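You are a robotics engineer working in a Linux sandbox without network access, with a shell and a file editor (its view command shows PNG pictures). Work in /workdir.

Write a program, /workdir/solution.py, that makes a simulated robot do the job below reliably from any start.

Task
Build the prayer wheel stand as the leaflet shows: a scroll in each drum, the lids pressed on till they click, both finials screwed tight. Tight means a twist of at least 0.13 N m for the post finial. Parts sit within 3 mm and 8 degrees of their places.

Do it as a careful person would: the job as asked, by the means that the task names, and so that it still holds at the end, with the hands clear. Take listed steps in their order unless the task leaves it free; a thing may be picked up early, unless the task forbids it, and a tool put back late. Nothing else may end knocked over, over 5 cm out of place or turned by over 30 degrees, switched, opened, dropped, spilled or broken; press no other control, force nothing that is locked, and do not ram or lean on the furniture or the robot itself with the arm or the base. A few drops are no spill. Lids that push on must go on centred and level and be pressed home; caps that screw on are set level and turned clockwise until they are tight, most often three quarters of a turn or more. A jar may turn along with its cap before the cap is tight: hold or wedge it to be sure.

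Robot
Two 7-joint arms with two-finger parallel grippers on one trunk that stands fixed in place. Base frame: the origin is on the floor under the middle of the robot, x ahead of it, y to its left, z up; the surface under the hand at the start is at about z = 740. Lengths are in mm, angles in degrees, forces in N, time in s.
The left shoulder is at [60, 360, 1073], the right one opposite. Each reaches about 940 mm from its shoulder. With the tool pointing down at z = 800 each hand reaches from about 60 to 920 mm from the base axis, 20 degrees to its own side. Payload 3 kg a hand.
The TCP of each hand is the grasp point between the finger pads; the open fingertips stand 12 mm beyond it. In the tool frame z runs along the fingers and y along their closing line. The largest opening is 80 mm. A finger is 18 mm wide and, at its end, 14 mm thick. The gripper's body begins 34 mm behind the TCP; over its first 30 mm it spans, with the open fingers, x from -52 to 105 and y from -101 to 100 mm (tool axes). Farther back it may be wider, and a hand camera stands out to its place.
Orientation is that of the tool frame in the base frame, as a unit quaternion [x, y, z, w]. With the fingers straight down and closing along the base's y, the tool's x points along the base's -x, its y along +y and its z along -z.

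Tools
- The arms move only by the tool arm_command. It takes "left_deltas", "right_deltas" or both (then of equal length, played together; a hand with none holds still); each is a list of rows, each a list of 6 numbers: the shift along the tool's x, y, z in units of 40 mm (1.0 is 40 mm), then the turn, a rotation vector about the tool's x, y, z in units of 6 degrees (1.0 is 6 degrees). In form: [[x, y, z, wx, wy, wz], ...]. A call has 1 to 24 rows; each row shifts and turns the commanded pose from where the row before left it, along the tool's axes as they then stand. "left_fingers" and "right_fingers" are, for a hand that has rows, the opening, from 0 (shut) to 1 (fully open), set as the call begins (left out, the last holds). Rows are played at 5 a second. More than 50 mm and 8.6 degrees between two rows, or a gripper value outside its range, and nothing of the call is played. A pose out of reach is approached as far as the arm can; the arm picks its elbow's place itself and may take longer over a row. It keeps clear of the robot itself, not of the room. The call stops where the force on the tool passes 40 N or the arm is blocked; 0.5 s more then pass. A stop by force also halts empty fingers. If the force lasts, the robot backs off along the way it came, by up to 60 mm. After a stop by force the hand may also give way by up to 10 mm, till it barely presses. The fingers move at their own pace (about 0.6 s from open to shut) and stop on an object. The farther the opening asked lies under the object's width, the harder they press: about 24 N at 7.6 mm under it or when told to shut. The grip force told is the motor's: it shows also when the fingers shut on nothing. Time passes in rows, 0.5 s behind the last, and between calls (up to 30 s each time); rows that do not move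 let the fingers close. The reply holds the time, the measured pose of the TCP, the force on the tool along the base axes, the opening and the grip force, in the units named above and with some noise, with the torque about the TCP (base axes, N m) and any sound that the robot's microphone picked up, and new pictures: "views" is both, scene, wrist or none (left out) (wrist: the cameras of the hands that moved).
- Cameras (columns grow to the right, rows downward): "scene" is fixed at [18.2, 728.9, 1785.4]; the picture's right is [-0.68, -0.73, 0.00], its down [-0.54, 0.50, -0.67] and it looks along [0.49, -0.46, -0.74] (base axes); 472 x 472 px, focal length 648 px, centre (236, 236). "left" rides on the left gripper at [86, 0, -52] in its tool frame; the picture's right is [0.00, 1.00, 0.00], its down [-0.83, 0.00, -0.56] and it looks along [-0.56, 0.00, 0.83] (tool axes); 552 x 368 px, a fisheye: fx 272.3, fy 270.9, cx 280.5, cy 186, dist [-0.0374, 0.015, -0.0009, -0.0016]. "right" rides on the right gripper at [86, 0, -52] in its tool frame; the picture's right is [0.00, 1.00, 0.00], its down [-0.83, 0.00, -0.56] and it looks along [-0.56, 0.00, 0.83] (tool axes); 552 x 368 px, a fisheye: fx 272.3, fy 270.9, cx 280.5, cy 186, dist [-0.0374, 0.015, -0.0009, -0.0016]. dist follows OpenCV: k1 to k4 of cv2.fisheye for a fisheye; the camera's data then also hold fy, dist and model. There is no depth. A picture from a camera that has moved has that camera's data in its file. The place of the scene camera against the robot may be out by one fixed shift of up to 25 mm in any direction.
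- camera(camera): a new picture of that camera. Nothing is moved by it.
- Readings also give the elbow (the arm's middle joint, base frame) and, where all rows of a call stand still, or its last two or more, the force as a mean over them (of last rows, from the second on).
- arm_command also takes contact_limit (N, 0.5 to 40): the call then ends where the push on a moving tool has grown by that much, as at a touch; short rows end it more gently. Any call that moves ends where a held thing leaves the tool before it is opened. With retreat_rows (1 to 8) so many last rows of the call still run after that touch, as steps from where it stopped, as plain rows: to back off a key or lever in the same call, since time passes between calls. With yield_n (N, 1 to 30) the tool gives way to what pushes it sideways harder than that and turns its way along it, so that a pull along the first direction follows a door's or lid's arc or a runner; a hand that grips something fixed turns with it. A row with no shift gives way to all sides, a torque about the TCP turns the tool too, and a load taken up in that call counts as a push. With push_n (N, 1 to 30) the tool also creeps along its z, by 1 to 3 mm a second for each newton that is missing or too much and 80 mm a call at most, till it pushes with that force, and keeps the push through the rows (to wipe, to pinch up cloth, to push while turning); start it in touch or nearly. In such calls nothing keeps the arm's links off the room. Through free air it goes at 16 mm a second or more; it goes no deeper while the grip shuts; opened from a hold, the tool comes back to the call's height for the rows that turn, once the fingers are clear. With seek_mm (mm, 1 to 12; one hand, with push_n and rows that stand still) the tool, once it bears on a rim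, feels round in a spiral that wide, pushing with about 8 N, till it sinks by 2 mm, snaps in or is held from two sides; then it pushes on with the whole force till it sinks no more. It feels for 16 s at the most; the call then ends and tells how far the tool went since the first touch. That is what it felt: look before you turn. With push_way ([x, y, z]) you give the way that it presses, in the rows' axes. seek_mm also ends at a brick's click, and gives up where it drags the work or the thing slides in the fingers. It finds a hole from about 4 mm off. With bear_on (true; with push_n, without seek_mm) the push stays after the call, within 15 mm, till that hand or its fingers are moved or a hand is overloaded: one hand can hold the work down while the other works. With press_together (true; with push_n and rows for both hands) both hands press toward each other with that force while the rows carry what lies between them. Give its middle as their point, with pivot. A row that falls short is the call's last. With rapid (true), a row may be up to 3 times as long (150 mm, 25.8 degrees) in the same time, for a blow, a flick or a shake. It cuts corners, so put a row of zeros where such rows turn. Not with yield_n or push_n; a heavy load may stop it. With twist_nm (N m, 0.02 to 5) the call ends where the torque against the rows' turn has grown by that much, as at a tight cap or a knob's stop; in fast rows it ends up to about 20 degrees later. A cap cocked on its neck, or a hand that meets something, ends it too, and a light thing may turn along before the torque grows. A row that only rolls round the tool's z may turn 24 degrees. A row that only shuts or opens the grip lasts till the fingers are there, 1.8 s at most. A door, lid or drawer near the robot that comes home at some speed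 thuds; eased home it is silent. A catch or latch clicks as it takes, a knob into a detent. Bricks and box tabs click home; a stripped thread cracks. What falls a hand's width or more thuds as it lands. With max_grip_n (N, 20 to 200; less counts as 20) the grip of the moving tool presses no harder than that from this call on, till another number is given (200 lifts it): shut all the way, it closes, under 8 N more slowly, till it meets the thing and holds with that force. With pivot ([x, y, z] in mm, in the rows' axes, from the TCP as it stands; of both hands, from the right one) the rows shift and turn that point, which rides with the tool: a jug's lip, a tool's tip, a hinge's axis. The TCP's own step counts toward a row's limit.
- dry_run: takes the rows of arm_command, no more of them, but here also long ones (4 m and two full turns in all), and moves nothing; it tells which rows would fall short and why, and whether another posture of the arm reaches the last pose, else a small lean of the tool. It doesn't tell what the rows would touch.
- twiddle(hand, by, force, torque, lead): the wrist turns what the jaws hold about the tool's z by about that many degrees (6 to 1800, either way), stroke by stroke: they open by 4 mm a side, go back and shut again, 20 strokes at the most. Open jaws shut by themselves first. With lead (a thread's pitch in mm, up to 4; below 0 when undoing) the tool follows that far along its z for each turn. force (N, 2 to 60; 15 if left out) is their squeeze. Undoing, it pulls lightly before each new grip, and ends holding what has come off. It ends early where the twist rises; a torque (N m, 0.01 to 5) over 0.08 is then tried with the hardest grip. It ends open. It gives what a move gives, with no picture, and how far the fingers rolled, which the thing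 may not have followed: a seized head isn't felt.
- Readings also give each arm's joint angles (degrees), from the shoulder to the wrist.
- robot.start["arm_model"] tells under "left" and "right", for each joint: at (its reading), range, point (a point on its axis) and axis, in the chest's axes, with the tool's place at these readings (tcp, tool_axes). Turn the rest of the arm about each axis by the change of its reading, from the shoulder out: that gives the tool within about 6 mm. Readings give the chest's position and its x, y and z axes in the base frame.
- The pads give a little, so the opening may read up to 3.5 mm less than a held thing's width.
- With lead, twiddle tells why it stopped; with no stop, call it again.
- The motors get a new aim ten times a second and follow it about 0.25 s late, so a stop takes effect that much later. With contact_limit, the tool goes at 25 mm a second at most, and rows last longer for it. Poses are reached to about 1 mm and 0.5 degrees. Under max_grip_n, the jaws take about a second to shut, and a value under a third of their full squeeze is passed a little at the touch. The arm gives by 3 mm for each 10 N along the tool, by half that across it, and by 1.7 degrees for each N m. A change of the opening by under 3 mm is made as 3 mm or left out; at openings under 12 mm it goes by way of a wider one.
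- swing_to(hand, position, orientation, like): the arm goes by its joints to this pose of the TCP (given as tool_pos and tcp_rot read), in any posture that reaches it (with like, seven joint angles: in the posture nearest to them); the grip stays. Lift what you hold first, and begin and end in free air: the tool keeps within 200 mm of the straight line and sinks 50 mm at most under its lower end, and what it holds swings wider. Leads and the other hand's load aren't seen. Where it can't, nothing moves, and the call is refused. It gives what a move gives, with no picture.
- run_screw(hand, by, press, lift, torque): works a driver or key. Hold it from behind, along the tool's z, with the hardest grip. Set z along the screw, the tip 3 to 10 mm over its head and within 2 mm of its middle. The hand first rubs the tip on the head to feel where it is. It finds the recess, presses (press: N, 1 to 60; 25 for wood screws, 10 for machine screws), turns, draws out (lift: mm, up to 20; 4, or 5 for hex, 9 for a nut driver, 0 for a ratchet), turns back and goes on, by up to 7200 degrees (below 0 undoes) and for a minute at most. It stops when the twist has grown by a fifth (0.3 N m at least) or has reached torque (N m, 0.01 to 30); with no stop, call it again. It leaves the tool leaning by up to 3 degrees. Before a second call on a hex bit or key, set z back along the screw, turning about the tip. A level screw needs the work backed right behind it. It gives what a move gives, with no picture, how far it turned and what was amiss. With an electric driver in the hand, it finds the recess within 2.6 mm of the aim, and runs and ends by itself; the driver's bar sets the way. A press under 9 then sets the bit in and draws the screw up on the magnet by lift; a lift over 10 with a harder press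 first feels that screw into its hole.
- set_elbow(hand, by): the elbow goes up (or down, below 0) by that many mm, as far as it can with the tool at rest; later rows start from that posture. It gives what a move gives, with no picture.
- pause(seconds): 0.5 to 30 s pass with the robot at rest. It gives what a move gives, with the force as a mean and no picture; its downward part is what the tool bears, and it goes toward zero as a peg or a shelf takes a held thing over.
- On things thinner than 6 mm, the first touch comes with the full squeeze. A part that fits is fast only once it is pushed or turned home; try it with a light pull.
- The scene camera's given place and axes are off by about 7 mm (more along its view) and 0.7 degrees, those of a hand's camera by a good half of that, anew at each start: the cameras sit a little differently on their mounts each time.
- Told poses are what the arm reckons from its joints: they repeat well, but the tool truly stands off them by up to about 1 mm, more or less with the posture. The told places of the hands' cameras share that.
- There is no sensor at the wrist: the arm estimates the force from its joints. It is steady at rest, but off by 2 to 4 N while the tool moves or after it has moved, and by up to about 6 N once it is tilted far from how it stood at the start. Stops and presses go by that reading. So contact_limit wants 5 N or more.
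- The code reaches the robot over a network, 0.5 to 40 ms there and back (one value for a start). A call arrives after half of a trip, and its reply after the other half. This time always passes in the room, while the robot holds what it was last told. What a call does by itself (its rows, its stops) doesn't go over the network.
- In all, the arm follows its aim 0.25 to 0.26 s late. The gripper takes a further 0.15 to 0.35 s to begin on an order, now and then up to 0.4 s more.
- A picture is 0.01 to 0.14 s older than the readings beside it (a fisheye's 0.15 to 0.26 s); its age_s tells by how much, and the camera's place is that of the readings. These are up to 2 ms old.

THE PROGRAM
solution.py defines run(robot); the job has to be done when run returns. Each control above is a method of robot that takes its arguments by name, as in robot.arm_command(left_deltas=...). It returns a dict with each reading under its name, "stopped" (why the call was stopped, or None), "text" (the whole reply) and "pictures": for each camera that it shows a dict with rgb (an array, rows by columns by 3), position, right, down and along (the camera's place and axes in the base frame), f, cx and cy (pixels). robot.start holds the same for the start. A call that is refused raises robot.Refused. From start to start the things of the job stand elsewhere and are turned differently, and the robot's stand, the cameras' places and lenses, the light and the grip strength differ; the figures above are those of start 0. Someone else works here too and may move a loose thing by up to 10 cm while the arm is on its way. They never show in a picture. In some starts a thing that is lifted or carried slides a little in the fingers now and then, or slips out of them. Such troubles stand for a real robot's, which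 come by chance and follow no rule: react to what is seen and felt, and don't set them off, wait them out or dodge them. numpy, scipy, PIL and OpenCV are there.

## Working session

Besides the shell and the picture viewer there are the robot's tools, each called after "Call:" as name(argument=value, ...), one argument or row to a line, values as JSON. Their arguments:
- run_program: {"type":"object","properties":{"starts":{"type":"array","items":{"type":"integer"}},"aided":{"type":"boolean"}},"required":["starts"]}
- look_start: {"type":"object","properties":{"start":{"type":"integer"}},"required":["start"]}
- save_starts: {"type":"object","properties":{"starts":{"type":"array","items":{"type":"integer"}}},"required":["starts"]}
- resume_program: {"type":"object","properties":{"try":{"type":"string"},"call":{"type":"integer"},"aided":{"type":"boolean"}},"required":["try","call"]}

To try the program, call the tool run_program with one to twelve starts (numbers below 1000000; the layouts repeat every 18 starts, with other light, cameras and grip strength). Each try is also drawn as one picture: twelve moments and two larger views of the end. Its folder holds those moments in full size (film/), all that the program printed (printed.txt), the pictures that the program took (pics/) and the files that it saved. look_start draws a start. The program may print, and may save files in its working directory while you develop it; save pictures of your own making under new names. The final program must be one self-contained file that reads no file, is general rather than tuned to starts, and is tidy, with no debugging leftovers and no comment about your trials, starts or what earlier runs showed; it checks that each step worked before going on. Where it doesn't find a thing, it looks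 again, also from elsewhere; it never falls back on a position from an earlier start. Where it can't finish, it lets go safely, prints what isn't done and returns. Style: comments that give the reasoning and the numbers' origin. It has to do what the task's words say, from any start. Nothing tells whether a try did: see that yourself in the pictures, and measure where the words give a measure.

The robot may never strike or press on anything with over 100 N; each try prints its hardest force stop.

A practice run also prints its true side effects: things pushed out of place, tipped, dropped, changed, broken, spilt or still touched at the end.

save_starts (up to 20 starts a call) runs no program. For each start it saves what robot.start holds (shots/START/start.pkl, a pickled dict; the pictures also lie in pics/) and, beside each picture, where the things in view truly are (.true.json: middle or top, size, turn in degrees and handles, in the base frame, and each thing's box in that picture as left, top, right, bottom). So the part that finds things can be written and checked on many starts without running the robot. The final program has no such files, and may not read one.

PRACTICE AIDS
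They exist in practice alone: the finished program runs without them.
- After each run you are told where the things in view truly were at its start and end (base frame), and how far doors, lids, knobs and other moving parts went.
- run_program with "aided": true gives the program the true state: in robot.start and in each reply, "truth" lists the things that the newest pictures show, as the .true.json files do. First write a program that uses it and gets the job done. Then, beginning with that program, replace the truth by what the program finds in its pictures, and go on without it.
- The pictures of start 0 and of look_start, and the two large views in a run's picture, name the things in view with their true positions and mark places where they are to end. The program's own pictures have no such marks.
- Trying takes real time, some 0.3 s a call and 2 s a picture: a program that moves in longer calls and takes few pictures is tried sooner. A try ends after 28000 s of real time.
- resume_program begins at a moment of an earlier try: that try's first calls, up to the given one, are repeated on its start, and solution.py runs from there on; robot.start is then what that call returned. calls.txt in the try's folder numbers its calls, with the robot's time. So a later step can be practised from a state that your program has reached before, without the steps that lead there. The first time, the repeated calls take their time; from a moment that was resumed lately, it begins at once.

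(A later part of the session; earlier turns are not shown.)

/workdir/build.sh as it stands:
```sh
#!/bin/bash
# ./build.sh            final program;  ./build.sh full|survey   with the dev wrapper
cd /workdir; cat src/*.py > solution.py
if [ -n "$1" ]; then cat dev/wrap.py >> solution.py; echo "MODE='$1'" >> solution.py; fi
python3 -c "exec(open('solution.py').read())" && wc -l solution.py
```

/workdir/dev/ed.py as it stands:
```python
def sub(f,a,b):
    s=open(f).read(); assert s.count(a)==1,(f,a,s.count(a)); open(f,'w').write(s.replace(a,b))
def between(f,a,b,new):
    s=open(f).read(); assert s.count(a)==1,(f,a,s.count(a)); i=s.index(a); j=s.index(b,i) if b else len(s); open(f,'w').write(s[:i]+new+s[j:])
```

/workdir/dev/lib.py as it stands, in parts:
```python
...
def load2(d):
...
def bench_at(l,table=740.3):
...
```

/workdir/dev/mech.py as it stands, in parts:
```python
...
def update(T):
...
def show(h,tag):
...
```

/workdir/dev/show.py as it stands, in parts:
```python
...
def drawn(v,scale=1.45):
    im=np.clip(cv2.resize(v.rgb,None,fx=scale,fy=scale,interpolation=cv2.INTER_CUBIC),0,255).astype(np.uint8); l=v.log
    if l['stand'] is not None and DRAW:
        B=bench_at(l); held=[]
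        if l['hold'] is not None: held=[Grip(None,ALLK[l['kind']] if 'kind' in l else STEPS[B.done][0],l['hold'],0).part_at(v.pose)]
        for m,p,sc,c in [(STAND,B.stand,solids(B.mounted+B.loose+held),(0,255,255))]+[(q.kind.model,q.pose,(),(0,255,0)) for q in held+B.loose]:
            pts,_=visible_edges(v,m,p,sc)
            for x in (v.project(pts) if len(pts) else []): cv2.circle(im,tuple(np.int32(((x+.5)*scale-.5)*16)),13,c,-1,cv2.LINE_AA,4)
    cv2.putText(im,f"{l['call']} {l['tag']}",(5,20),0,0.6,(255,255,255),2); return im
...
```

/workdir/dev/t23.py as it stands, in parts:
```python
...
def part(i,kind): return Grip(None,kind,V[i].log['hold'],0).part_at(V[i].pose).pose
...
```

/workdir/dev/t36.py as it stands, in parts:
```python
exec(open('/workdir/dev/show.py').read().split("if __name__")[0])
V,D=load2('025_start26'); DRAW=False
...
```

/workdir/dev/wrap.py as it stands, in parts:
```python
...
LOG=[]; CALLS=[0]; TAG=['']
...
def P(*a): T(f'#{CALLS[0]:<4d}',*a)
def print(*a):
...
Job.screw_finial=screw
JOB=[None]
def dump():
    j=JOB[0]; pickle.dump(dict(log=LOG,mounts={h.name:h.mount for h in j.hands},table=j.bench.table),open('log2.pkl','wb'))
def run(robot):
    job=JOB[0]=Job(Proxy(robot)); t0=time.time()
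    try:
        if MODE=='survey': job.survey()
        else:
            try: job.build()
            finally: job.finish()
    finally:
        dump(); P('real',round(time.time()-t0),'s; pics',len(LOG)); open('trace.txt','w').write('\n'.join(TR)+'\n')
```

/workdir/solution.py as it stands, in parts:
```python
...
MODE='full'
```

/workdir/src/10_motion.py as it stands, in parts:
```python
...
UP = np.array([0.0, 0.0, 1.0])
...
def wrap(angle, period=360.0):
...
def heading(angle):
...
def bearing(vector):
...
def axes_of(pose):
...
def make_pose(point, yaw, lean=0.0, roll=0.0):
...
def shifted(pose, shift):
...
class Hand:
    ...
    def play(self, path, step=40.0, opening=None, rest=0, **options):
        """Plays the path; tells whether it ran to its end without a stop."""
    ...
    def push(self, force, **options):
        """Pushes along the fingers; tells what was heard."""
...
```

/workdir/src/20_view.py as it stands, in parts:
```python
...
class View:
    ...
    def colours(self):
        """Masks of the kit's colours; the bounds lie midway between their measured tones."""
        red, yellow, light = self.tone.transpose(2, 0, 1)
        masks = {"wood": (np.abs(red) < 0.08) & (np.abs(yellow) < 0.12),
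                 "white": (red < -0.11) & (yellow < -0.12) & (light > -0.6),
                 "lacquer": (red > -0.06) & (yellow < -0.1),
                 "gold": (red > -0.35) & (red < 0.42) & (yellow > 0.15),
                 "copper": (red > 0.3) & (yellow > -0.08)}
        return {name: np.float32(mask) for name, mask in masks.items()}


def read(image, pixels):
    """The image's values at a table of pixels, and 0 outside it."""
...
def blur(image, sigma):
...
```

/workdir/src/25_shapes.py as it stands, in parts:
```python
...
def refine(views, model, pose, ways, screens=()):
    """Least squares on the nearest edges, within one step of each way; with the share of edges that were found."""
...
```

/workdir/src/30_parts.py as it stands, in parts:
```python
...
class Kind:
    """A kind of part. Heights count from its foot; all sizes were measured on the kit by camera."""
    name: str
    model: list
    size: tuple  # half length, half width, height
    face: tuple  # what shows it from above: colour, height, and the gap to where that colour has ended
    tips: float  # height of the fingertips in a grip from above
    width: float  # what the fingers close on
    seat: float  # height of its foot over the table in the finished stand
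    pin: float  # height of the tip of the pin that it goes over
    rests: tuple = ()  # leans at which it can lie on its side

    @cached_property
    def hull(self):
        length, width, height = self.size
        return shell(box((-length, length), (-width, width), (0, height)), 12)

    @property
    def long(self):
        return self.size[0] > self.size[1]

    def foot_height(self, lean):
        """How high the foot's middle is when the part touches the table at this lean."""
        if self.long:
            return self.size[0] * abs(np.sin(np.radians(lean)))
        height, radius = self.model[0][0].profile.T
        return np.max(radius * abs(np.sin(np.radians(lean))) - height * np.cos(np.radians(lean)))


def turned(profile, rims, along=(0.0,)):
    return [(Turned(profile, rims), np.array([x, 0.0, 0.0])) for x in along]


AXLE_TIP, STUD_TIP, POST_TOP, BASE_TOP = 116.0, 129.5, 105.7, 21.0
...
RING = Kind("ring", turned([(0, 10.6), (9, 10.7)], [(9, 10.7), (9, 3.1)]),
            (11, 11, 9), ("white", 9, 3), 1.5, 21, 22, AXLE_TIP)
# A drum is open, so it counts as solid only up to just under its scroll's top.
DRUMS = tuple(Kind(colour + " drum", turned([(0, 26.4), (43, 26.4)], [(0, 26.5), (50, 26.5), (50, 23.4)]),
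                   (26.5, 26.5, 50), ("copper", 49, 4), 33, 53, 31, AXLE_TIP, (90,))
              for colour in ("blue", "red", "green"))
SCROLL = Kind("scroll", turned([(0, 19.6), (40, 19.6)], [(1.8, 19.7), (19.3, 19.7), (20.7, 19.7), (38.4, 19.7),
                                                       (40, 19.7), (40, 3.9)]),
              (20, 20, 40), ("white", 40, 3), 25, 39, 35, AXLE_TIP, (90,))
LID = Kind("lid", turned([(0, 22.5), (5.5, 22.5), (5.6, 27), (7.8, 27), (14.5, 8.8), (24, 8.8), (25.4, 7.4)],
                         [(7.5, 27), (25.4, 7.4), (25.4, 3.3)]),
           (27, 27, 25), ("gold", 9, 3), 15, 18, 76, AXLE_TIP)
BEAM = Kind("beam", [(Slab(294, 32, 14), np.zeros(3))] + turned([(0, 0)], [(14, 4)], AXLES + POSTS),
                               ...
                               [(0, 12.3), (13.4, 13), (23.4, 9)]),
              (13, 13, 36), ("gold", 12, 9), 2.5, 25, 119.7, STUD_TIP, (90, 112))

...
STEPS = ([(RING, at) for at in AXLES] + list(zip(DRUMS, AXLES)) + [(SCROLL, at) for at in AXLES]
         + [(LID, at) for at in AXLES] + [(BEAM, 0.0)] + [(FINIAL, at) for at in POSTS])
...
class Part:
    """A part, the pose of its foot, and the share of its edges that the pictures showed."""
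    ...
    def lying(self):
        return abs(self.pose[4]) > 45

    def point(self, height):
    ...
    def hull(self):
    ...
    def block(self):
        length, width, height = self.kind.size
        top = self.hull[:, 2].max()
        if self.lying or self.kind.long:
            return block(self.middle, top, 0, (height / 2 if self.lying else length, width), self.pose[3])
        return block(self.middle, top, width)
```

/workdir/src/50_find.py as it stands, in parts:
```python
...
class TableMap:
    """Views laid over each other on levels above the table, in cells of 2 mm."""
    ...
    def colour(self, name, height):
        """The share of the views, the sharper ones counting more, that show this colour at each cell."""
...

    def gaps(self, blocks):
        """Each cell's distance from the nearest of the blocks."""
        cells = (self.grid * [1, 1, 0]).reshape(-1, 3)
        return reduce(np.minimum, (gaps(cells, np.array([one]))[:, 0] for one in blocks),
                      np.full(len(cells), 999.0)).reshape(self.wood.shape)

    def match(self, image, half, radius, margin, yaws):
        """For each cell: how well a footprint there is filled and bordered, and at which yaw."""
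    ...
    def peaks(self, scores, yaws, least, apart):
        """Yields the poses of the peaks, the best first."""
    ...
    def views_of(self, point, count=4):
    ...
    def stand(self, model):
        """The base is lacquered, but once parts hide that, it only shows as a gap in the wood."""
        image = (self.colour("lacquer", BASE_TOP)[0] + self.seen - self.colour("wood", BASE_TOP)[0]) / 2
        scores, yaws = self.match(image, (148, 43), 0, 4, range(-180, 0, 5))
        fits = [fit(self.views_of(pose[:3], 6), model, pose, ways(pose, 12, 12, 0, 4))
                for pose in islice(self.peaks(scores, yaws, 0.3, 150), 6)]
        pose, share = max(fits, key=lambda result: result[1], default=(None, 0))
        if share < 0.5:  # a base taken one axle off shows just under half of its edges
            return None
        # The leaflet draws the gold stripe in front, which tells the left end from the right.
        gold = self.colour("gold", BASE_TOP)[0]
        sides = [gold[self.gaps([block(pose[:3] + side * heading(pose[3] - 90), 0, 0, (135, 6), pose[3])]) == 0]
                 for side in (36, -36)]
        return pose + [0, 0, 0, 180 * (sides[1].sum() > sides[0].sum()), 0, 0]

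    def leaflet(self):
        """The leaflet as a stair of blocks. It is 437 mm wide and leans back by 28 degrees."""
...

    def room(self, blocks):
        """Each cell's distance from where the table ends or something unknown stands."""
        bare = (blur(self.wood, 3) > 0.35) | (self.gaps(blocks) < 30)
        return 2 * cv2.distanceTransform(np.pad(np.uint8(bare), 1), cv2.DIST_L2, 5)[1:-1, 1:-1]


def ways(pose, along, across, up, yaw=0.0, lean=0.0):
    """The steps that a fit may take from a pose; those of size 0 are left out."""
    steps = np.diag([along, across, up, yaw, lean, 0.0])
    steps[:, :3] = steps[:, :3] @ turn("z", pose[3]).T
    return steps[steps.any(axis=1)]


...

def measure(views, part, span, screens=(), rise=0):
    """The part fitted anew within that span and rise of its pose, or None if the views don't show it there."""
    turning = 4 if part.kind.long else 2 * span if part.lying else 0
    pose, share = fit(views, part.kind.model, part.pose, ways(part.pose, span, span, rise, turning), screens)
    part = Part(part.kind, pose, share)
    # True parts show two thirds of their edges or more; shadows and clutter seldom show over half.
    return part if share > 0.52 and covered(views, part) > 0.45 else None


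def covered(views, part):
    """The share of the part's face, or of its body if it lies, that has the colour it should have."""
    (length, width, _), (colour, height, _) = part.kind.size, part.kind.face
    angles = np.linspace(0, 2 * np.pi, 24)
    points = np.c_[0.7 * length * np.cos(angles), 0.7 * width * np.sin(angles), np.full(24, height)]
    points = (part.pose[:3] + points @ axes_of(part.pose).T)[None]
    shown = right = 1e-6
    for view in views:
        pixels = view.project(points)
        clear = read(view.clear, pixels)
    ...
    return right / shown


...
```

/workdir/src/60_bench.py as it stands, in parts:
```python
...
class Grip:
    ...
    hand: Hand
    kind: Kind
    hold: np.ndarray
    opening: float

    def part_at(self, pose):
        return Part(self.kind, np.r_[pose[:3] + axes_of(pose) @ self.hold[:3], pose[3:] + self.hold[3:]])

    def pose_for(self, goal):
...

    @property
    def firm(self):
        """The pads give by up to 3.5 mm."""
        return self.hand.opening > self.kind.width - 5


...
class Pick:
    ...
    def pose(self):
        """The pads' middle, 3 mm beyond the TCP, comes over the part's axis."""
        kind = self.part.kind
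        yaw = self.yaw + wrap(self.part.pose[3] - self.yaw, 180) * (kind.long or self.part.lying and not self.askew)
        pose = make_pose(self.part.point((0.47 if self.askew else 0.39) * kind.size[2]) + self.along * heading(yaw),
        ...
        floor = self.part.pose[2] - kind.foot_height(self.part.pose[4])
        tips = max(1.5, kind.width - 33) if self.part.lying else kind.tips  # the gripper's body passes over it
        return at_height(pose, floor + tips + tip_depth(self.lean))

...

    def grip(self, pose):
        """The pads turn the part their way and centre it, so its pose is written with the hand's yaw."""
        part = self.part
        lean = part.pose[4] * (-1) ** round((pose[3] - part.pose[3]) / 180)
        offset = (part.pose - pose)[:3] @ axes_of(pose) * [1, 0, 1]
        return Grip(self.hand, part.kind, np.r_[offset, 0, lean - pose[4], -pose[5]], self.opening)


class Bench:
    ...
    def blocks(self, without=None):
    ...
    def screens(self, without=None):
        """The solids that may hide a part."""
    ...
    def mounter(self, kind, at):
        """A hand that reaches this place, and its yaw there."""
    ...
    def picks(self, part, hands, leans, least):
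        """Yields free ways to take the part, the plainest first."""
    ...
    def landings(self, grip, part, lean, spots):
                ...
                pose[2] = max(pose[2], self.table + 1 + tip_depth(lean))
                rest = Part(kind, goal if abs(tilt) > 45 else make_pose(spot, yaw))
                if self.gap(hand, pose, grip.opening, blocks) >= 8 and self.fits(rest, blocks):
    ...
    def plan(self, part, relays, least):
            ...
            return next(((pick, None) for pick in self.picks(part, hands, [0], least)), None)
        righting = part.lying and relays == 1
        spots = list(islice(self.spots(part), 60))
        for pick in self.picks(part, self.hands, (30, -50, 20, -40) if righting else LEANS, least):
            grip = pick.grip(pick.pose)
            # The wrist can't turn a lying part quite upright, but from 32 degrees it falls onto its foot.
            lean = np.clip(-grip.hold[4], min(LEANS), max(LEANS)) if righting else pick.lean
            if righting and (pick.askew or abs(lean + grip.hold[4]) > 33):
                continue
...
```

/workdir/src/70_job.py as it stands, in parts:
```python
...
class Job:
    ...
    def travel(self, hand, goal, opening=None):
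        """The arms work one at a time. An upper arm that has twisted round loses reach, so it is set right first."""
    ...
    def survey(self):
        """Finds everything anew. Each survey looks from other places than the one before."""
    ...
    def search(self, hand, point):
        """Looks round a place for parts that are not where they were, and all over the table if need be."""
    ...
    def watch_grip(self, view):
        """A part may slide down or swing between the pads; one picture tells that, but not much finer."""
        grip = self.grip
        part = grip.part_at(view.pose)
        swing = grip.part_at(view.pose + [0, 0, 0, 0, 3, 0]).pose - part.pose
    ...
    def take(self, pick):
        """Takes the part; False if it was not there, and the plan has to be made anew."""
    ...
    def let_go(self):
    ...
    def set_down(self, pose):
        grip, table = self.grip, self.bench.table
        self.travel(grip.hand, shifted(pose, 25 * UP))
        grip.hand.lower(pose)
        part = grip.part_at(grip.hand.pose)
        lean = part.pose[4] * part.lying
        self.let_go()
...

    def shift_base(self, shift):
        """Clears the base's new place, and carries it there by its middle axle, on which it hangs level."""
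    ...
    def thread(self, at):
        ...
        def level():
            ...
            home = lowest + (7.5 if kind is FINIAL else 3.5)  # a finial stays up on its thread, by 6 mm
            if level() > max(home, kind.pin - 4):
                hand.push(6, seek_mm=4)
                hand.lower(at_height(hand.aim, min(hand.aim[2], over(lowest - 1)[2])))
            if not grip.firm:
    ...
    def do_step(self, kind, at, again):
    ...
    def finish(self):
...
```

View /workdir/dev/m.png

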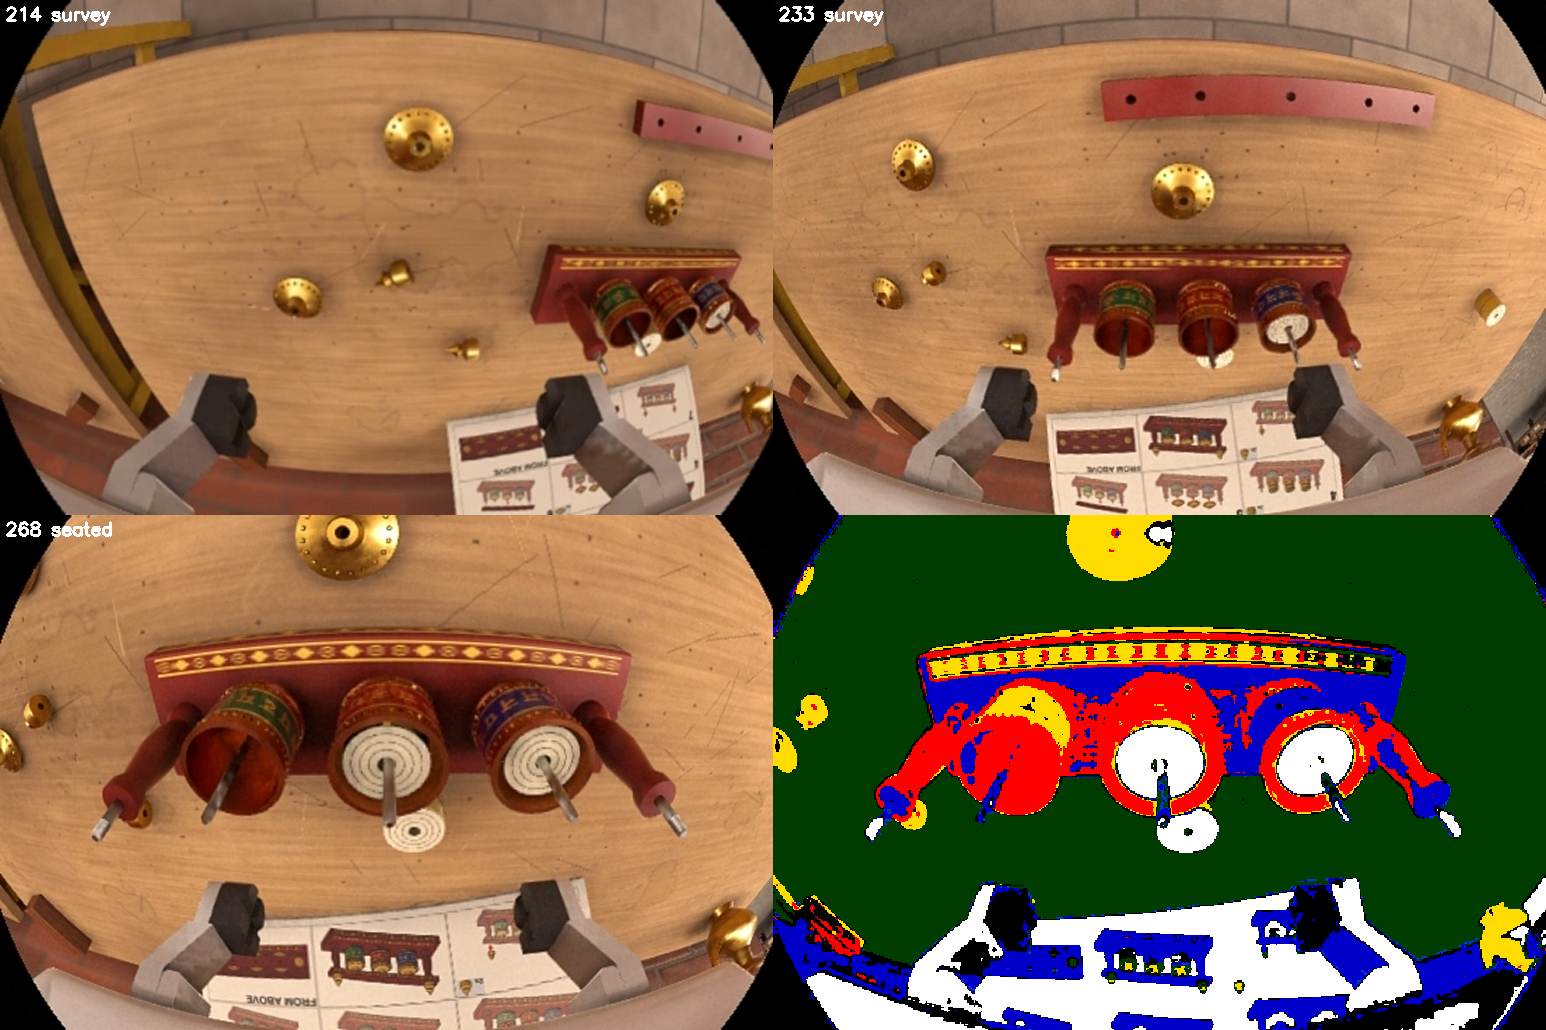

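```bash
cd /workdir && python3 - <<'E'
exec(open('dev/ed.py').read())
# colours
f='src/20_view.py'
sub(f,'''        return {name: np.float32(mask)''','''        masks.update(paper=masks["white"] | masks["gold"], metal=masks["copper"] | masks["gold"])
        return {name: np.float32(mask)''')
# kinds
f='src/30_parts.py'
sub(f,'''    rests: tuple = ()  # leans at which it can lie on its side
''','''    coat: str = "gold"  # its colour from any side
    rests: tuple = (90,)  # leans at which it can lie on its side
    rights: float = 33  # let go at a smaller lean, it falls back onto its foot
''')
sub(f,'''        return np.max(radius * abs(np.sin(np.radians(lean))) - height * np.cos(np.radians(lean)))
''','''        return np.max(radius * abs(np.sin(np.radians(lean))) - height * np.cos(np.radians(lean)))

    def settled(self, pose, table):
        """The part as it comes to rest on the table when it is let go in this pose."""
        lean = min(self.rests, key=lambda rest: abs(rest - abs(pose[4]))) * np.sign(pose[4]) * (abs(pose[4]) > self.rights)
        return Part(self, make_pose((*pose[:2], table + self.foot_height(lean)), pose[3], lean))
''')
sub(f,'''1.5, 21, 22, AXLE_TIP)''','''1.5, 21, 22, AXLE_TIP, "white")''')
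sub(f,'''[(0, 26.5), (50, 26.5), (50, 23.4)]),''','''[(0, 26.5), (0, 3.3), (50, 26.5), (50, 23.4)]),''')
sub(f,'''33, 53, 31, AXLE_TIP, (90,))''','''33, 53, 31, AXLE_TIP, "metal")''')
sub(f,'''25, 39, 35, AXLE_TIP, (90,))''','''25, 39, 35, AXLE_TIP, "paper")''')
sub(f,'''15, 18, 76, AXLE_TIP)''','''15, 18, 76, AXLE_TIP, rests=(136,), rights=70)''')
sub(f,'''STUD_TIP, (90, 112))''','''STUD_TIP, rests=(90, 112))''')
sub(f,'''        return abs(self.pose[4]) > 45
''','''        return abs(self.pose[4]) > 12

    @property
    def width(self):
        """A lying part is taken where it is widest."""
        return 2 * self.kind.size[1] - 1 if self.lying else self.kind.width
''')
between(f,'''        top = self.hull[:, 2].max()''',None,'''        top = self.hull[:, 2].max()
        if self.lying:
            length = np.abs(heading(self.pose[4])[:2]) @ [width, height / 2]
        if self.lying or self.kind.long:
            return block(self.middle, top, 0, (length, width), self.pose[3])
        return block(self.middle, top, width)
''')
# finding
f='src/50_find.py'
sub(f,'''    def gaps(self, blocks):
        """Each cell's distance from the nearest of the blocks."""
        cells = (self.grid * [1, 1, 0]).reshape(-1, 3)''','''    def gaps(self, blocks, height=0):
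        """Each cell's distance, at this height, from the nearest of the blocks."""
        cells = (self.grid + height * UP).reshape(-1, 3)''')
sub(f,"block(pose[:3] + side * heading(pose[3] - 90), 0, 0, (135, 6), pose[3])","block(pose[:3] + side * heading(pose[3] - 90), pose[2], 0, (135, 6), pose[3])")
sub(f,'''    def room(self, blocks):
        """Each cell's distance from where the table ends or something unknown stands."""
        bare = (blur(self.wood, 3) > 0.35) | (self.gaps(blocks) < 30)
        return 2 * cv2.distanceTransform(np.pad(np.uint8(bare), 1), cv2.DIST_L2, 5)[1:-1, 1:-1]
''','''    def fallen(self, kind, blocks, screens):
        """A part that has fallen may lie at any slant and on other things, so it is sought at all heights."""
        radius, heights, scores = kind.size[1], range(6, 130, 8), []
        on_table = blur(np.float32(self.bare(blocks)), 20) > 0.5
        for height in heights:
            gap = np.minimum(self.gaps(blocks, height), height)
            blobs = self.match(self.colour(kind.coat, height)[0], (0, 0), 0.7 * radius, 0.5 * radius, [0])[0]
            scores.append(blobs * (on_table & (gap > 0.4 * radius) & (gap < 1.6 * radius)))
        for *spot, height, _, _ in islice(self.peaks(np.max(scores, 0), np.take(heights, np.argmax(scores, 0)),
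                                                     0.25, 2 * radius), 4):
            middle = np.array(spot) + height * UP
            if part := identify_fallen(self.views_of(middle, 5), kind, middle, screens, self.table):
                return part
        return None

    def bare(self, blocks):
        return (blur(self.wood, 3) > 0.35) | (self.gaps(blocks) < 30)

    def room(self, blocks):
        """Each cell's distance from where the table ends or something unknown stands."""
        return 2 * cv2.distanceTransform(np.pad(np.uint8(self.bare(blocks)), 1), cv2.DIST_L2, 5)[1:-1, 1:-1]
''')
sub(f,'''def ways(pose, along, across, up, yaw=0.0, lean=0.0):''','''def ways(pose, along, across, up, yaw=0.0, lean=0.0, roll=0.0):''')
sub(f,"np.diag([along, across, up, yaw, lean, 0.0])","np.diag(np.array([along, across, up, yaw, lean, roll], float))")
sub(f,'''def measure(views''','''def identify_fallen(views, kind, middle, screens, table):
    """The part with its middle near this point, at whichever slant fits best."""
    model = [(shape, offset - kind.size[2] / 2 * UP) for shape, offset in kind.model]
    poses = [make_pose(middle, yaw, lean) for lean in range(0, 181, 30) for yaw in range(0, 360, 30 if lean % 180 else 360)]
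    for count, used, span, slant in (6, 3, 9, 17), (2, 5, 4, 12), (1, 5, 2, 6):
        results = [search(views[:used], model, pose, ways(pose, span, span, span, 0, slant, slant), screens) for pose in poses]
        poses = [pose for pose, _ in sorted(results, key=lambda result: -result[1])[:count]]
    pose = refine(views, model, poses[0], ways(poses[0], 2, 2, 2, 0, 6, 6), screens)[0]
    axis = axes_of(pose)[:, 2]
    lean = np.degrees(np.arccos(axis[2])) * (axis[2] < 0.98)
    pose = make_pose(pose[:3] - kind.size[2] / 2 * axis, bearing(-axis), lean)
    if pose[2] < table + kind.foot_height(lean) + 3:
        pose[2] = table + kind.foot_height(lean)
    return measure(views, Part(kind, pose), 2, screens)


def measure(views''')
sub(f,'''    shown = right = 1e-6
''','''    colour, shown, right = part.kind.coat if part.lying else colour, 1e-6, 0.0
''')
E
cat > dev/t37.py <<'E'
exec(open('/workdir/dev/lib.py').read())
d=sys.argv[1]; V,D=load2(d); L=D['log']; a=int(sys.argv[2]); views=V[a:a+18]; l=L[a+18]
B=bench_at(l,D['table']); t=time.time(); M=TableMap(views,B.table,(340,-560),(1060,840)); B.leaflet=M.leaflet(); print('map',time.time()-t)
truth={(t['name'],tuple(t['centre'])):t for v in views for t in v.truth}.values()
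_if=identify_fallen
def identify_fallen(views,kind,middle,screens,table):
    t=time.time(); r=_if(views,kind,middle,screens,table); print('   try',middle,'->',r and (r.middle,r.pose[3:5],round(r.share,2)),round(time.time()-t),'s'); return r
for i in eval(sys.argv[3]):
    p=B.loose[i]; t=time.time(); print(p.kind.name,p.middle,p.pose[3:5])
    r=M.fallen(p.kind,B.blocks(p),B.screens(p)); print('  ',round(time.time()-t),'s')
E
python3 - <<'E'
exec(open('/workdir/dev/lib.py').read())
V,D=load2('025_start26')
print([(i,l['tag']) for i,l in enumerate(D['log']) if 52<i<78]); print([(n,p.round()) for n,p in D['log'][75]['loose']])
E
python3 dev/t37.py 025_start26 57 "range(8)"
```

```text
[(53, 'thread'), (54, 'seated'), (55, 'take'), (56, 'gauge_grip'), (57, 'survey'), (58, 'survey'), (59, 'survey'), (60, 'survey'), (61, 'survey'), (62, 'survey'), (63, 'survey'), (64, 'survey'), (65, 'survey'), (66, 'survey'), (67, 'survey'), (68, 'survey'), (69, 'survey'), (70, 'survey'), (71, 'survey'), (72, 'survey'), (73, 'survey'), (74, 'survey'), (75, 'take'), (76, 'gauge_grip'), (77, 'thread')]
[('beam', array([511., 262., 741., -87.,   0.,   0.])), ('scroll', array([751., 640., 741.,   0.,   0.,   0.])), ('scroll', array([775., 217., 741.,   0.,   0.,   0.])), ('lid', array([557., -81., 741.,   0.,   0.,   0.])), ('lid', array([ 720., -196.,  741.,    0.,    0.,    0.])), ('lid', array([600., 179., 741.,   0.,   0.,   0.])), ('finial', array([787.,  -5., 754.,  91.,  90.,   0.])), ('finial', array([678., -85., 754., 116.,  90.,   0.]))]
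map 1.5621225833892822
beam [510.53 262.5  748.15] [-86.77   0.  ]
   try [740.   288.   835.15] -> None 5 s
   try [762.   252.   787.15] -> None 4 s
   try [730.    60.   859.15] -> None 5 s
   try [774.   -30.   779.15] -> None 5 s
   28 s
scroll [750.7  639.77 761.15] [0. 0.]
   try [756.   640.   771.15] -> (array([750.58, 639.72, 761.15]), array([43.56,  0.  ]), np.float64(0.88)) 4 s
   12 s
scroll [775.38 216.68 761.15] [0. 0.]
   try [742.   640.   795.15] -> (array([750.9 , 639.68, 781.07]), array([-165.19,  172.78]), np.float64(0.71)) 4 s
   12 s
lid [557.38 -81.02 753.65] [0. 0.]
   try [558.   -86.   755.15] -> (array([554.95, -82.61, 754.4 ]), array([-23.49, 177.11]), np.float64(0.61)) 3 s
   11 s
lid [ 719.55 -195.8   753.65] [0. 0.]
   try [ 714.   -198.    755.15] -> None 3 s
   try [ 810.   -498.    771.15] -> None 3 s
   try [578.   174.   803.15] -> None 3 s
   try [772.   -28.   779.15] -> None 3 s
   20 s
lid [600.17 178.53 753.65] [0. 0.]
   try [600.   182.   755.15] -> None 3 s
   try [ 810.   -498.    771.15] -> None 3 s
   try [772.   -28.   779.15] -> None 3 s
   try [760.   244.   779.15] -> None 2 s
   20 s
finial [787.65 -23.   754.15] [91.4 90. ]
   try [740.   288.   835.15] -> None 4 s
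   try [790.   -18.   747.15] -> (array([787.26, -23.22, 754.2 ]), array([91.67, 89.31]), np.float64(0.78)) 4 s
   15 s
finial [ 686.41 -101.59  754.15] [116.15  90.  ]
   try [740.   288.   835.15] -> None 4 s
   try [686.   -92.   747.15] -> (array([ 686.58, -101.74,  754.27]), array([116.26,  88.41]), np.float64(0.75)) 3 s
   15 s
```

```bash
cd /workdir && python3 - <<'E'
exec(open('dev/ed.py').read())
f='src/70_job.py'
sub(f,'''            if level() > max(home, kind.pin - 4):
                hand.push(6, seek_mm=4)
''','''            if level() > home:
                hand.push(6, seek_mm=4 if level() > kind.pin - 4 else 2)  # once on its pin, it has little play
''')
sub(f,'''        grip, table = self.grip, self.bench.table
''','''        grip = self.grip
''')
between(f,'''        part = grip.part_at(grip.hand.pose)
        lean = part.pose[4] * part.lying''','''    def shift_base''','''        self.bench.loose.append(grip.kind.settled(grip.part_at(grip.hand.pose).pose, self.bench.table))
        self.let_go()

''')
f='src/60_bench.py'
sub(f,'''    opening: float

''','''    width: float
    opening: float

''')
sub(f,"self.hand.opening > self.kind.width - 5","self.hand.opening > self.width - 5")
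sub(f,"-pose[5]], self.opening)","-pose[5]], part.width, self.opening)")
sub(f,"tips = max(1.5, kind.width - 33) if","tips = max(1.5, self.part.width - 33) if")
between(f,'''        kind = self.part.kind
        return min((np.hypot''','''    def grip(self, pose)''','''        part = self.part
        return min((np.hypot(part.width / 2, part.kind.size[2]) if self.askew else part.width) + 14, 80)

''')
sub(f,"rest = Part(kind, goal if abs(tilt) > 45 else make_pose(spot, yaw))","rest = kind.settled(goal, self.table)")
sub(f,'''        righting = part.lying and relays == 1
''','''        righting = part.lying and (relays == 1 or abs(part.pose[4]) > 150)  # upside down, it takes two turns
''')
sub(f,'''            # The wrist can't turn a lying part quite upright, but from 32 degrees it falls onto its foot.
''','''            # The wrist can't turn a lying part quite upright, but far enough for it to fall onto its foot.
''')
sub(f,"abs(lean + grip.hold[4]) > 33):","relays == 1 and abs(lean + grip.hold[4]) > part.kind.rights):")
f='dev/wrap.py'
sub(f,'''        if MODE=='survey': job.survey()
''','''        if MODE=='survey': job.survey()
        elif MODE=='mess': mess(job,robot)
''')
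sub(f,'''JOB=[None]
''','''JOB=[None]
def mess(job,robot):
    b=job.bench; job.survey(); dice=np.random.default_rng(int(abs(b.stand[0]*1000+b.stand[1]*77))); built=b.stand[0]>725 or b.stand[1]>225
    if built:
        for kind,at in STEPS[:6]: job.do_step(kind,at,False); b.done+=1
    kinds=[SCROLL,LID,SCROLL,LID,LID] if built else [DRUMS[0],RING,DRUMS[1],SCROLL,LID,DRUMS[2],RING]
    spots=dice.permutation(np.linspace(-130,130,len(kinds)))
    for kind,at in zip(kinds,spots):
        try:
            hand,yaw=b.mounter(kind,at)
            for _ in range(3):
                pick=next((k for p in b.loose if p.kind is kind and not p.lying for k in b.picks(p,[hand],[0],3)),None)
                if pick is None or job.take(pick): break
            if not job.grip: continue
            g=job.grip; across=dice.choice([15,30,45,52,58]); goal=g.pose_for(make_pose(b.stand[:3]+at*heading(b.stand[3])+across*b.front+146*UP,yaw))
            job.travel(hand,shifted(goal,40*b.front)); hand.play([goal],opening=g.opening,rest=4,views='wrist'); job.grip=None
            P('DROP',kind.name,round(at),across,hand.reply.get('heard'))
        except Trouble as e: P('Trouble',e); job.grip=None
    P('MESS survey from pic',len(LOG)); job.survey(); job.finish()
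''')
sub('dev/show.py',"l['hold'],0)","l['hold'],0,0)")
E
./build.sh mess
```

```text
1538 solution.py
```

Call:
run_program(
  starts=[28,29,30,32,33,35],
  aided=true,
)

```text
start 28: the program did not end by itself; ended at 192 s after 102 calls; force stops 0; side effects: none; picture: runs/026_start28/film.png
truly, at the start (base frame, mm): shell bearing ring middle [564.0, 14.0, 744.0], turned 178.0 degrees; blue prayer drum middle [794.0, 472.0, 765.0], turned 48.0 degrees; mantra scroll middle [698.0, 482.0, 760.0], turned 85.0 degrees; shell bearing ring middle [683.0, -342.0, 744.0], turned -88.0 degrees; red prayer drum middle [634.0, 564.0, 765.0], turned -78.0 degrees; mantra scroll middle [757.0, 139.0, 760.0], turned -107.0 degrees; shell bearing ring middle [790.0, -283.0, 744.0], turned -12.0 degrees; green prayer drum middle [492.0, 19.0, 765.0], turned -163.0 degrees; mantra scroll middle [528.0, 482.0, 760.0], turned 151.0 degrees; top beam middle [550.0, 223.0, 747.0], turned -93.0 degrees; drum lid middle [580.0, -155.0, 753.0], turned 10.0 degrees; drum lid middle [557.0, -243.0, 753.0], turned -37.0 degrees; drum lid middle [665.0, -452.0, 753.0], turned -88.0 degrees; post finial middle [523.0, -330.0, 753.0], turned -173.0 degrees; post finial middle [459.0, -315.0, 753.0], turned -109.0 degrees; wheel stand base middle [650.0, 50.0, 805.0], turned -90.0 degrees
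truly, at the end (base frame, mm): blue prayer drum middle [575.0, 77.0, 774.0], turned -53.0 degrees; mantra scroll middle [698.0, 482.0, 760.0], turned 85.0 degrees; shell bearing ring middle [683.0, -342.0, 744.0], turned -88.0 degrees; red prayer drum middle [634.0, 564.0, 765.0], turned -78.0 degrees; mantra scroll middle [757.0, 139.0, 760.0], turned -107.0 degrees; shell bearing ring middle [790.0, -283.0, 744.0], turned -12.0 degrees; green prayer drum middle [492.0, 19.0, 765.0], turned -163.0 degrees; mantra scroll middle [528.0, 482.0, 760.0], turned 151.0 degrees; top beam middle [548.0, 223.0, 747.0], turned -94.0 degrees; drum lid middle [580.0, -155.0, 753.0], turned 10.0 degrees; drum lid middle [557.0, -243.0, 753.0], turned -37.0 degrees; drum lid middle [665.0, -452.0, 753.0], turned -88.0 degrees; post finial middle [523.0, -330.0, 753.0], turned -173.0 degrees; post finial middle [459.0, -315.0, 753.0], turned -109.0 degrees

start 29: the program ran to its end; ended at 369 s after 196 calls; force stops 0; side effects: pw drum2 was dropped, not set down; pw drum1 was dropped, not set down; pw drum0 was dropped, not set down; picture: runs/026_start29/film.png
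truly, at the start (base frame, mm): shell bearing ring middle [500.0, 160.0, 744.0], turned -29.0 degrees; blue prayer drum middle [533.0, 413.0, 765.0], turned -75.0 degrees; mantra scroll middle [544.0, 546.0, 760.0], turned 96.0 degrees; shell bearing ring middle [485.0, 97.0, 744.0], turned 108.0 degrees; red prayer drum middle [467.0, 318.0, 765.0], turned -47.0 degrees; mantra scroll middle [676.0, 465.0, 760.0], turned -115.0 degrees; shell bearing ring middle [562.0, 102.0, 744.0], turned -10.0 degrees; green prayer drum middle [619.0, 581.0, 765.0], turned -160.0 degrees; mantra scroll middle [780.0, 495.0, 760.0], turned 53.0 degrees; top beam middle [785.0, 301.0, 747.0], turned 105.0 degrees; drum lid middle [479.0, -49.0, 753.0], turned -118.0 degrees; drum lid middle [580.0, -127.0, 753.0], turned 119.0 degrees; drum lid middle [754.0, -104.0, 753.0], turned -141.0 degrees; post finial middle [573.0, 185.0, 753.0], turned -105.0 degrees; post finial middle [560.0, -212.0, 753.0], turned 168.0 degrees; wheel stand base middle [650.0, 200.0, 805.0], turned -90.0 degrees
truly, at the end (base frame, mm): shell bearing ring middle [606.0, 330.0, 766.0], turned -54.0 degrees; blue prayer drum middle [632.0, 157.0, 787.0], turned -130.0 degrees; mantra scroll middle [544.0, 546.0, 760.0], turned 96.0 degrees; shell bearing ring middle [635.0, 200.0, 766.0], turned 89.0 degrees; red prayer drum middle [521.0, 72.0, 767.0], turned -77.0 degrees; mantra scroll middle [580.0, 242.0, 760.0], turned -176.0 degrees; shell bearing ring middle [562.0, 102.0, 745.0], turned -9.0 degrees; green prayer drum middle [524.0, 311.0, 767.0], turned 90.0 degrees; mantra scroll middle [780.0, 495.0, 760.0], turned 53.0 degrees; top beam middle [785.0, 301.0, 747.0], turned 105.0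 degrees; drum lid middle [479.0, -49.0, 753.0], turned -118.0 degrees; drum lid middle [574.0, 80.0, 758.0], turned -105.0 degrees; drum lid middle [754.0, -104.0, 753.0], turned -141.0 degrees; post finial middle [573.0, 185.0, 753.0], turned -105.0 degrees; post finial middle [560.0, -212.0, 753.0], turned 168.0 degrees; wheel stand base middle [650.0, 200.0, 805.0], turned -90.0 degrees
#196 Not mounted: ring, ring, ring, blue drum, red drum, green drum, scroll, scroll, scroll, lid, lid, lid, beam, finial, finial.

start 30: the program ran to its end; ended at 459 s after 253 calls; force stops 0; side effects: none; picture: runs/026_start30/film.png
truly, at the start (base frame, mm): shell bearing ring middle [578.0, -58.0, 744.0], turned 16.0 degrees; blue prayer drum middle [722.0, 564.0, 765.0], turned -155.0 degrees; mantra scroll middle [825.0, 444.0, 760.0], turned 114.0 degrees; shell bearing ring middle [744.0, -190.0, 744.0], turned -44.0 degrees; red prayer drum middle [518.0, 480.0, 765.0], turned 95.0 degrees; mantra scroll middle [744.0, 269.0, 760.0], turned -97.0 degrees; shell bearing ring middle [557.0, 30.0, 744.0], turned 114.0 degrees; green prayer drum middle [457.0, 222.0, 765.0], turned 140.0 degrees; mantra scroll middle [808.0, 535.0, 760.0], turned 64.0 degrees; top beam middle [534.0, 214.0, 747.0], turned -88.0 degrees; drum lid middle [460.0, 110.0, 753.0], turned 16.0 degrees; drum lid middle [742.0, 21.0, 753.0], turned 92.0 degrees; drum lid middle [481.0, -164.0, 753.0], turned 50.0 degrees; post finial middle [642.0, -63.0, 753.0], turned 156.0 degrees; post finial middle [579.0, -119.0, 753.0], turned -110.0 degrees; wheel stand base middle [650.0, 250.0, 805.0], turned -90.0 degrees
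truly, at the end (base frame, mm): blue prayer drum middle [651.0, 323.0, 796.0], turned 140.0 degrees; mantra scroll middle [553.0, 391.0, 759.0], turned -102.0 degrees; red prayer drum middle [651.0, 250.0, 796.0], turned 30.0 degrees; mantra scroll middle [744.0, 269.0, 760.0], turned -97.0 degrees; green prayer drum middle [651.0, 178.0, 796.0], turned 110.0 degrees; mantra scroll middle [570.0, 251.0, 760.0], turned 128.0 degrees; top beam middle [531.0, 214.0, 747.0], turned -87.0 degrees; drum lid middle [553.0, 318.0, 754.0], turned -174.0 degrees; drum lid middle [562.0, 95.0, 763.0], turned 47.0 degrees; drum lid middle [583.0, 186.0, 754.0], turned 97.0 degrees; post finial middle [642.0, -63.0, 753.0], turned 156.0 degrees; post finial middle [579.0, -119.0, 753.0], turned -110.0 degrees; wheel stand base middle [650.0, 250.0, 805.0], turned -90.0 degrees
#253 Not mounted: scroll, scroll, scroll, lid, lid, lid, beam, finial, finial.

start 32: the program ran to its end; ended at 241 s after 126 calls; force stops 0; side effects: none; picture: runs/026_start32/film.png
truly, at the start (base frame, mm): shell bearing ring middle [740.0, -112.0, 744.0], turned 78.0 degrees; blue prayer drum middle [513.0, 596.0, 765.0], turned 35.0 degrees; mantra scroll middle [642.0, 341.0, 760.0], turned 126.0 degrees; shell bearing ring middle [698.0, -228.0, 744.0], turned 111.0 degrees; red prayer drum middle [639.0, 526.0, 765.0], turned -27.0 degrees; mantra scroll middle [478.0, 270.0, 760.0], turned 175.0 degrees; shell bearing ring middle [715.0, -162.0, 744.0], turned -12.0 degrees; green prayer drum middle [766.0, 106.0, 765.0], turned 169.0 degrees; mantra scroll middle [788.0, 501.0, 760.0], turned -136.0 degrees; top beam middle [564.0, 57.0, 747.0], turned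 92.0 degrees; drum lid middle [609.0, -166.0, 753.0], turned 67.0 degrees; drum lid middle [484.0, -102.0, 753.0], turned 154.0 degrees; drum lid middle [560.0, -385.0, 753.0], turned -156.0 degrees; post finial middle [490.0, -251.0, 753.0], turned 173.0 degrees; post finial middle [648.0, -241.0, 753.0], turned -93.0 degrees; wheel stand base middle [650.0, 100.0, 805.0], turned -90.0 degrees
truly, at the end (base frame, mm): shell bearing ring middle [740.0, -112.0, 744.0], turned 78.0 degrees; blue prayer drum middle [497.0, 246.0, 766.0], turned -62.0 degrees; mantra scroll middle [607.0, 291.0, 760.0], turned -2.0 degrees; shell bearing ring middle [698.0, -228.0, 744.0], turned 111.0 degrees; red prayer drum middle [590.0, -19.0, 784.0], turned -116.0 degrees; mantra scroll middle [471.0, 284.0, 760.0], turned 172.0 degrees; shell bearing ring middle [715.0, -162.0, 744.0], turned -12.0 degrees; green prayer drum middle [535.0, 21.0, 775.0], turned 62.0 degrees; mantra scroll middle [788.0, 501.0, 760.0], turned -136.0 degrees; top beam middle [564.0, 57.0, 747.0], turned 92.0 degrees; drum lid middle [609.0, -166.0, 753.0], turned 67.0 degrees; drum lid middle [607.0, 102.0, 774.0], turned 159.0 degrees; drum lid middle [560.0, -385.0, 753.0], turned -156.0 degrees; post finial middle [490.0, -251.0, 753.0], turned 173.0 degrees; post finial middle [648.0, -241.0, 753.0], turned -93.0 degrees; wheel stand base middle [651.0, 100.0, 805.0], turned -90.0 degrees
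#126 Not mounted: ring, ring, ring, blue drum, red drum, green drum, scroll, scroll, scroll, lid, lid, lid, beam, finial, finial.

start 33: the program ran to its end; ended at 443 s after 248 calls; force stops 0; side effects: none; picture: runs/026_start33/film.png
truly, at the start (base frame, mm): shell bearing ring middle [442.0, 104.0, 744.0], turned -17.0 degrees; blue prayer drum middle [630.0, 608.0, 765.0], turned 71.0 degrees; mantra scroll middle [742.0, 213.0, 760.0], turned -150.0 degrees; shell bearing ring middle [757.0, -58.0, 744.0], turned 82.0 degrees; red prayer drum middle [659.0, 455.0, 765.0], turned -179.0 degrees; mantra scroll middle [521.0, 481.0, 760.0], turned -178.0 degrees; shell bearing ring middle [541.0, -44.0, 744.0], turned 74.0 degrees; green prayer drum middle [759.0, 669.0, 765.0], turned 75.0 degrees; mantra scroll middle [516.0, 579.0, 760.0], turned -10.0 degrees; top beam middle [514.0, 260.0, 747.0], turned 80.0 degrees; drum lid middle [677.0, -50.0, 753.0], turned -112.0 degrees; drum lid middle [580.0, -111.0, 753.0], turned 167.0 degrees; drum lid middle [743.0, -196.0, 753.0], turned -178.0 degrees; post finial middle [596.0, -26.0, 753.0], turned 163.0 degrees; post finial middle [815.0, -86.0, 753.0], turned -106.0 degrees; wheel stand base middle [650.0, 250.0, 805.0], turned -90.0 degrees
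truly, at the end (base frame, mm): blue prayer drum middle [650.0, 322.0, 796.0], turned -2.0 degrees; mantra scroll middle [742.0, 213.0, 760.0], turned -150.0 degrees; red prayer drum middle [651.0, 250.0, 796.0], turned 141.0 degrees; mantra scroll middle [571.0, 363.0, 759.0], turned 1.0 degrees; green prayer drum middle [651.0, 178.0, 796.0], turned 0.0 degrees; mantra scroll middle [564.0, 281.0, 760.0], turned -6.0 degrees; top beam middle [514.0, 260.0, 747.0], turned 80.0 degrees; drum lid middle [560.0, 247.0, 755.0], turned 91.0 degrees; drum lid middle [579.0, 314.0, 755.0], turned 5.0 degrees; drum lid middle [743.0, -196.0, 753.0], turned -178.0 degrees; post finial middle [525.0, 14.0, 750.0], turned 130.0 degrees; post finial middle [815.0, -86.0, 753.0], turned -106.0 degrees; wheel stand base middle [651.0, 250.0, 805.0], turned -90.0 degrees
#248 Not mounted: scroll, scroll, scroll, lid, lid, lid, beam, finial, finial.

start 35: the program ran to its end; ended at 243 s after 126 calls; force stops 0; side effects: none; picture: runs/026_start35/film.png
truly, at the start (base frame, mm): shell bearing ring middle [685.0, -282.0, 744.0], turned -97.0 degrees; blue prayer drum middle [730.0, 352.0, 765.0], turned 16.0 degrees; mantra scroll middle [815.0, 142.0, 760.0], turned -13.0 degrees; shell bearing ring middle [507.0, -313.0, 744.0], turned 34.0 degrees; red prayer drum middle [532.0, 466.0, 765.0], turned 62.0 degrees; mantra scroll middle [657.0, 429.0, 760.0], turned 172.0 degrees; shell bearing ring middle [760.0, -286.0, 744.0], turned -160.0 degrees; green prayer drum middle [540.0, 364.0, 765.0], turned 77.0 degrees; mantra scroll middle [759.0, 516.0, 760.0], turned 43.0 degrees; top beam middle [593.0, -78.0, 747.0], turned 83.0 degrees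; drum lid middle [827.0, -142.0, 753.0], turned 115.0 degrees; drum lid middle [712.0, -113.0, 753.0], turned 31.0 degrees; drum lid middle [512.0, -124.0, 753.0], turned 178.0 degrees; post finial middle [619.0, -315.0, 753.0], turned 114.0 degrees; post finial middle [667.0, -183.0, 753.0], turned 176.0 degrees; wheel stand base middle [700.0, 100.0, 805.0], turned -90.0 degrees
truly, at the end (base frame, mm): shell bearing ring middle [685.0, -282.0, 744.0], turned -97.0 degrees; blue prayer drum middle [690.0, 142.0, 787.0], turned -34.0 degrees; mantra scroll middle [815.0, 142.0, 760.0], turned -13.0 degrees; shell bearing ring middle [507.0, -313.0, 744.0], turned 34.0 degrees; red prayer drum middle [598.0, -39.0, 780.0], turned -91.0 degrees; mantra scroll middle [658.0, 97.0, 782.0], turned 117.0 degrees; shell bearing ring middle [760.0, -286.0, 744.0], turned -160.0 degrees; green prayer drum middle [558.0, 188.0, 767.0], turned 90.0 degrees; mantra scroll middle [759.0, 516.0, 760.0], turned 43.0 degrees; top beam middle [592.0, -78.0, 747.0], turned 83.0 degrees; drum lid middle [827.0, -142.0, 753.0], turned 115.0 degrees; drum lid middle [712.0, -113.0, 753.0], turned 31.0 degrees; drum lid middle [535.0, 239.0, 753.0], turned 132.0 degrees; post finial middle [619.0, -315.0, 753.0], turned 114.0 degrees; post finial middle [667.0, -183.0, 753.0], turned 176.0 degrees; wheel stand base middle [700.0, 100.0, 805.0], turned -90.0 degrees
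#126 Not mounted: ring, ring, ring, blue drum, red drum, green drum, scroll, scroll, scroll, lid, lid, lid, beam, finial, finial.
```

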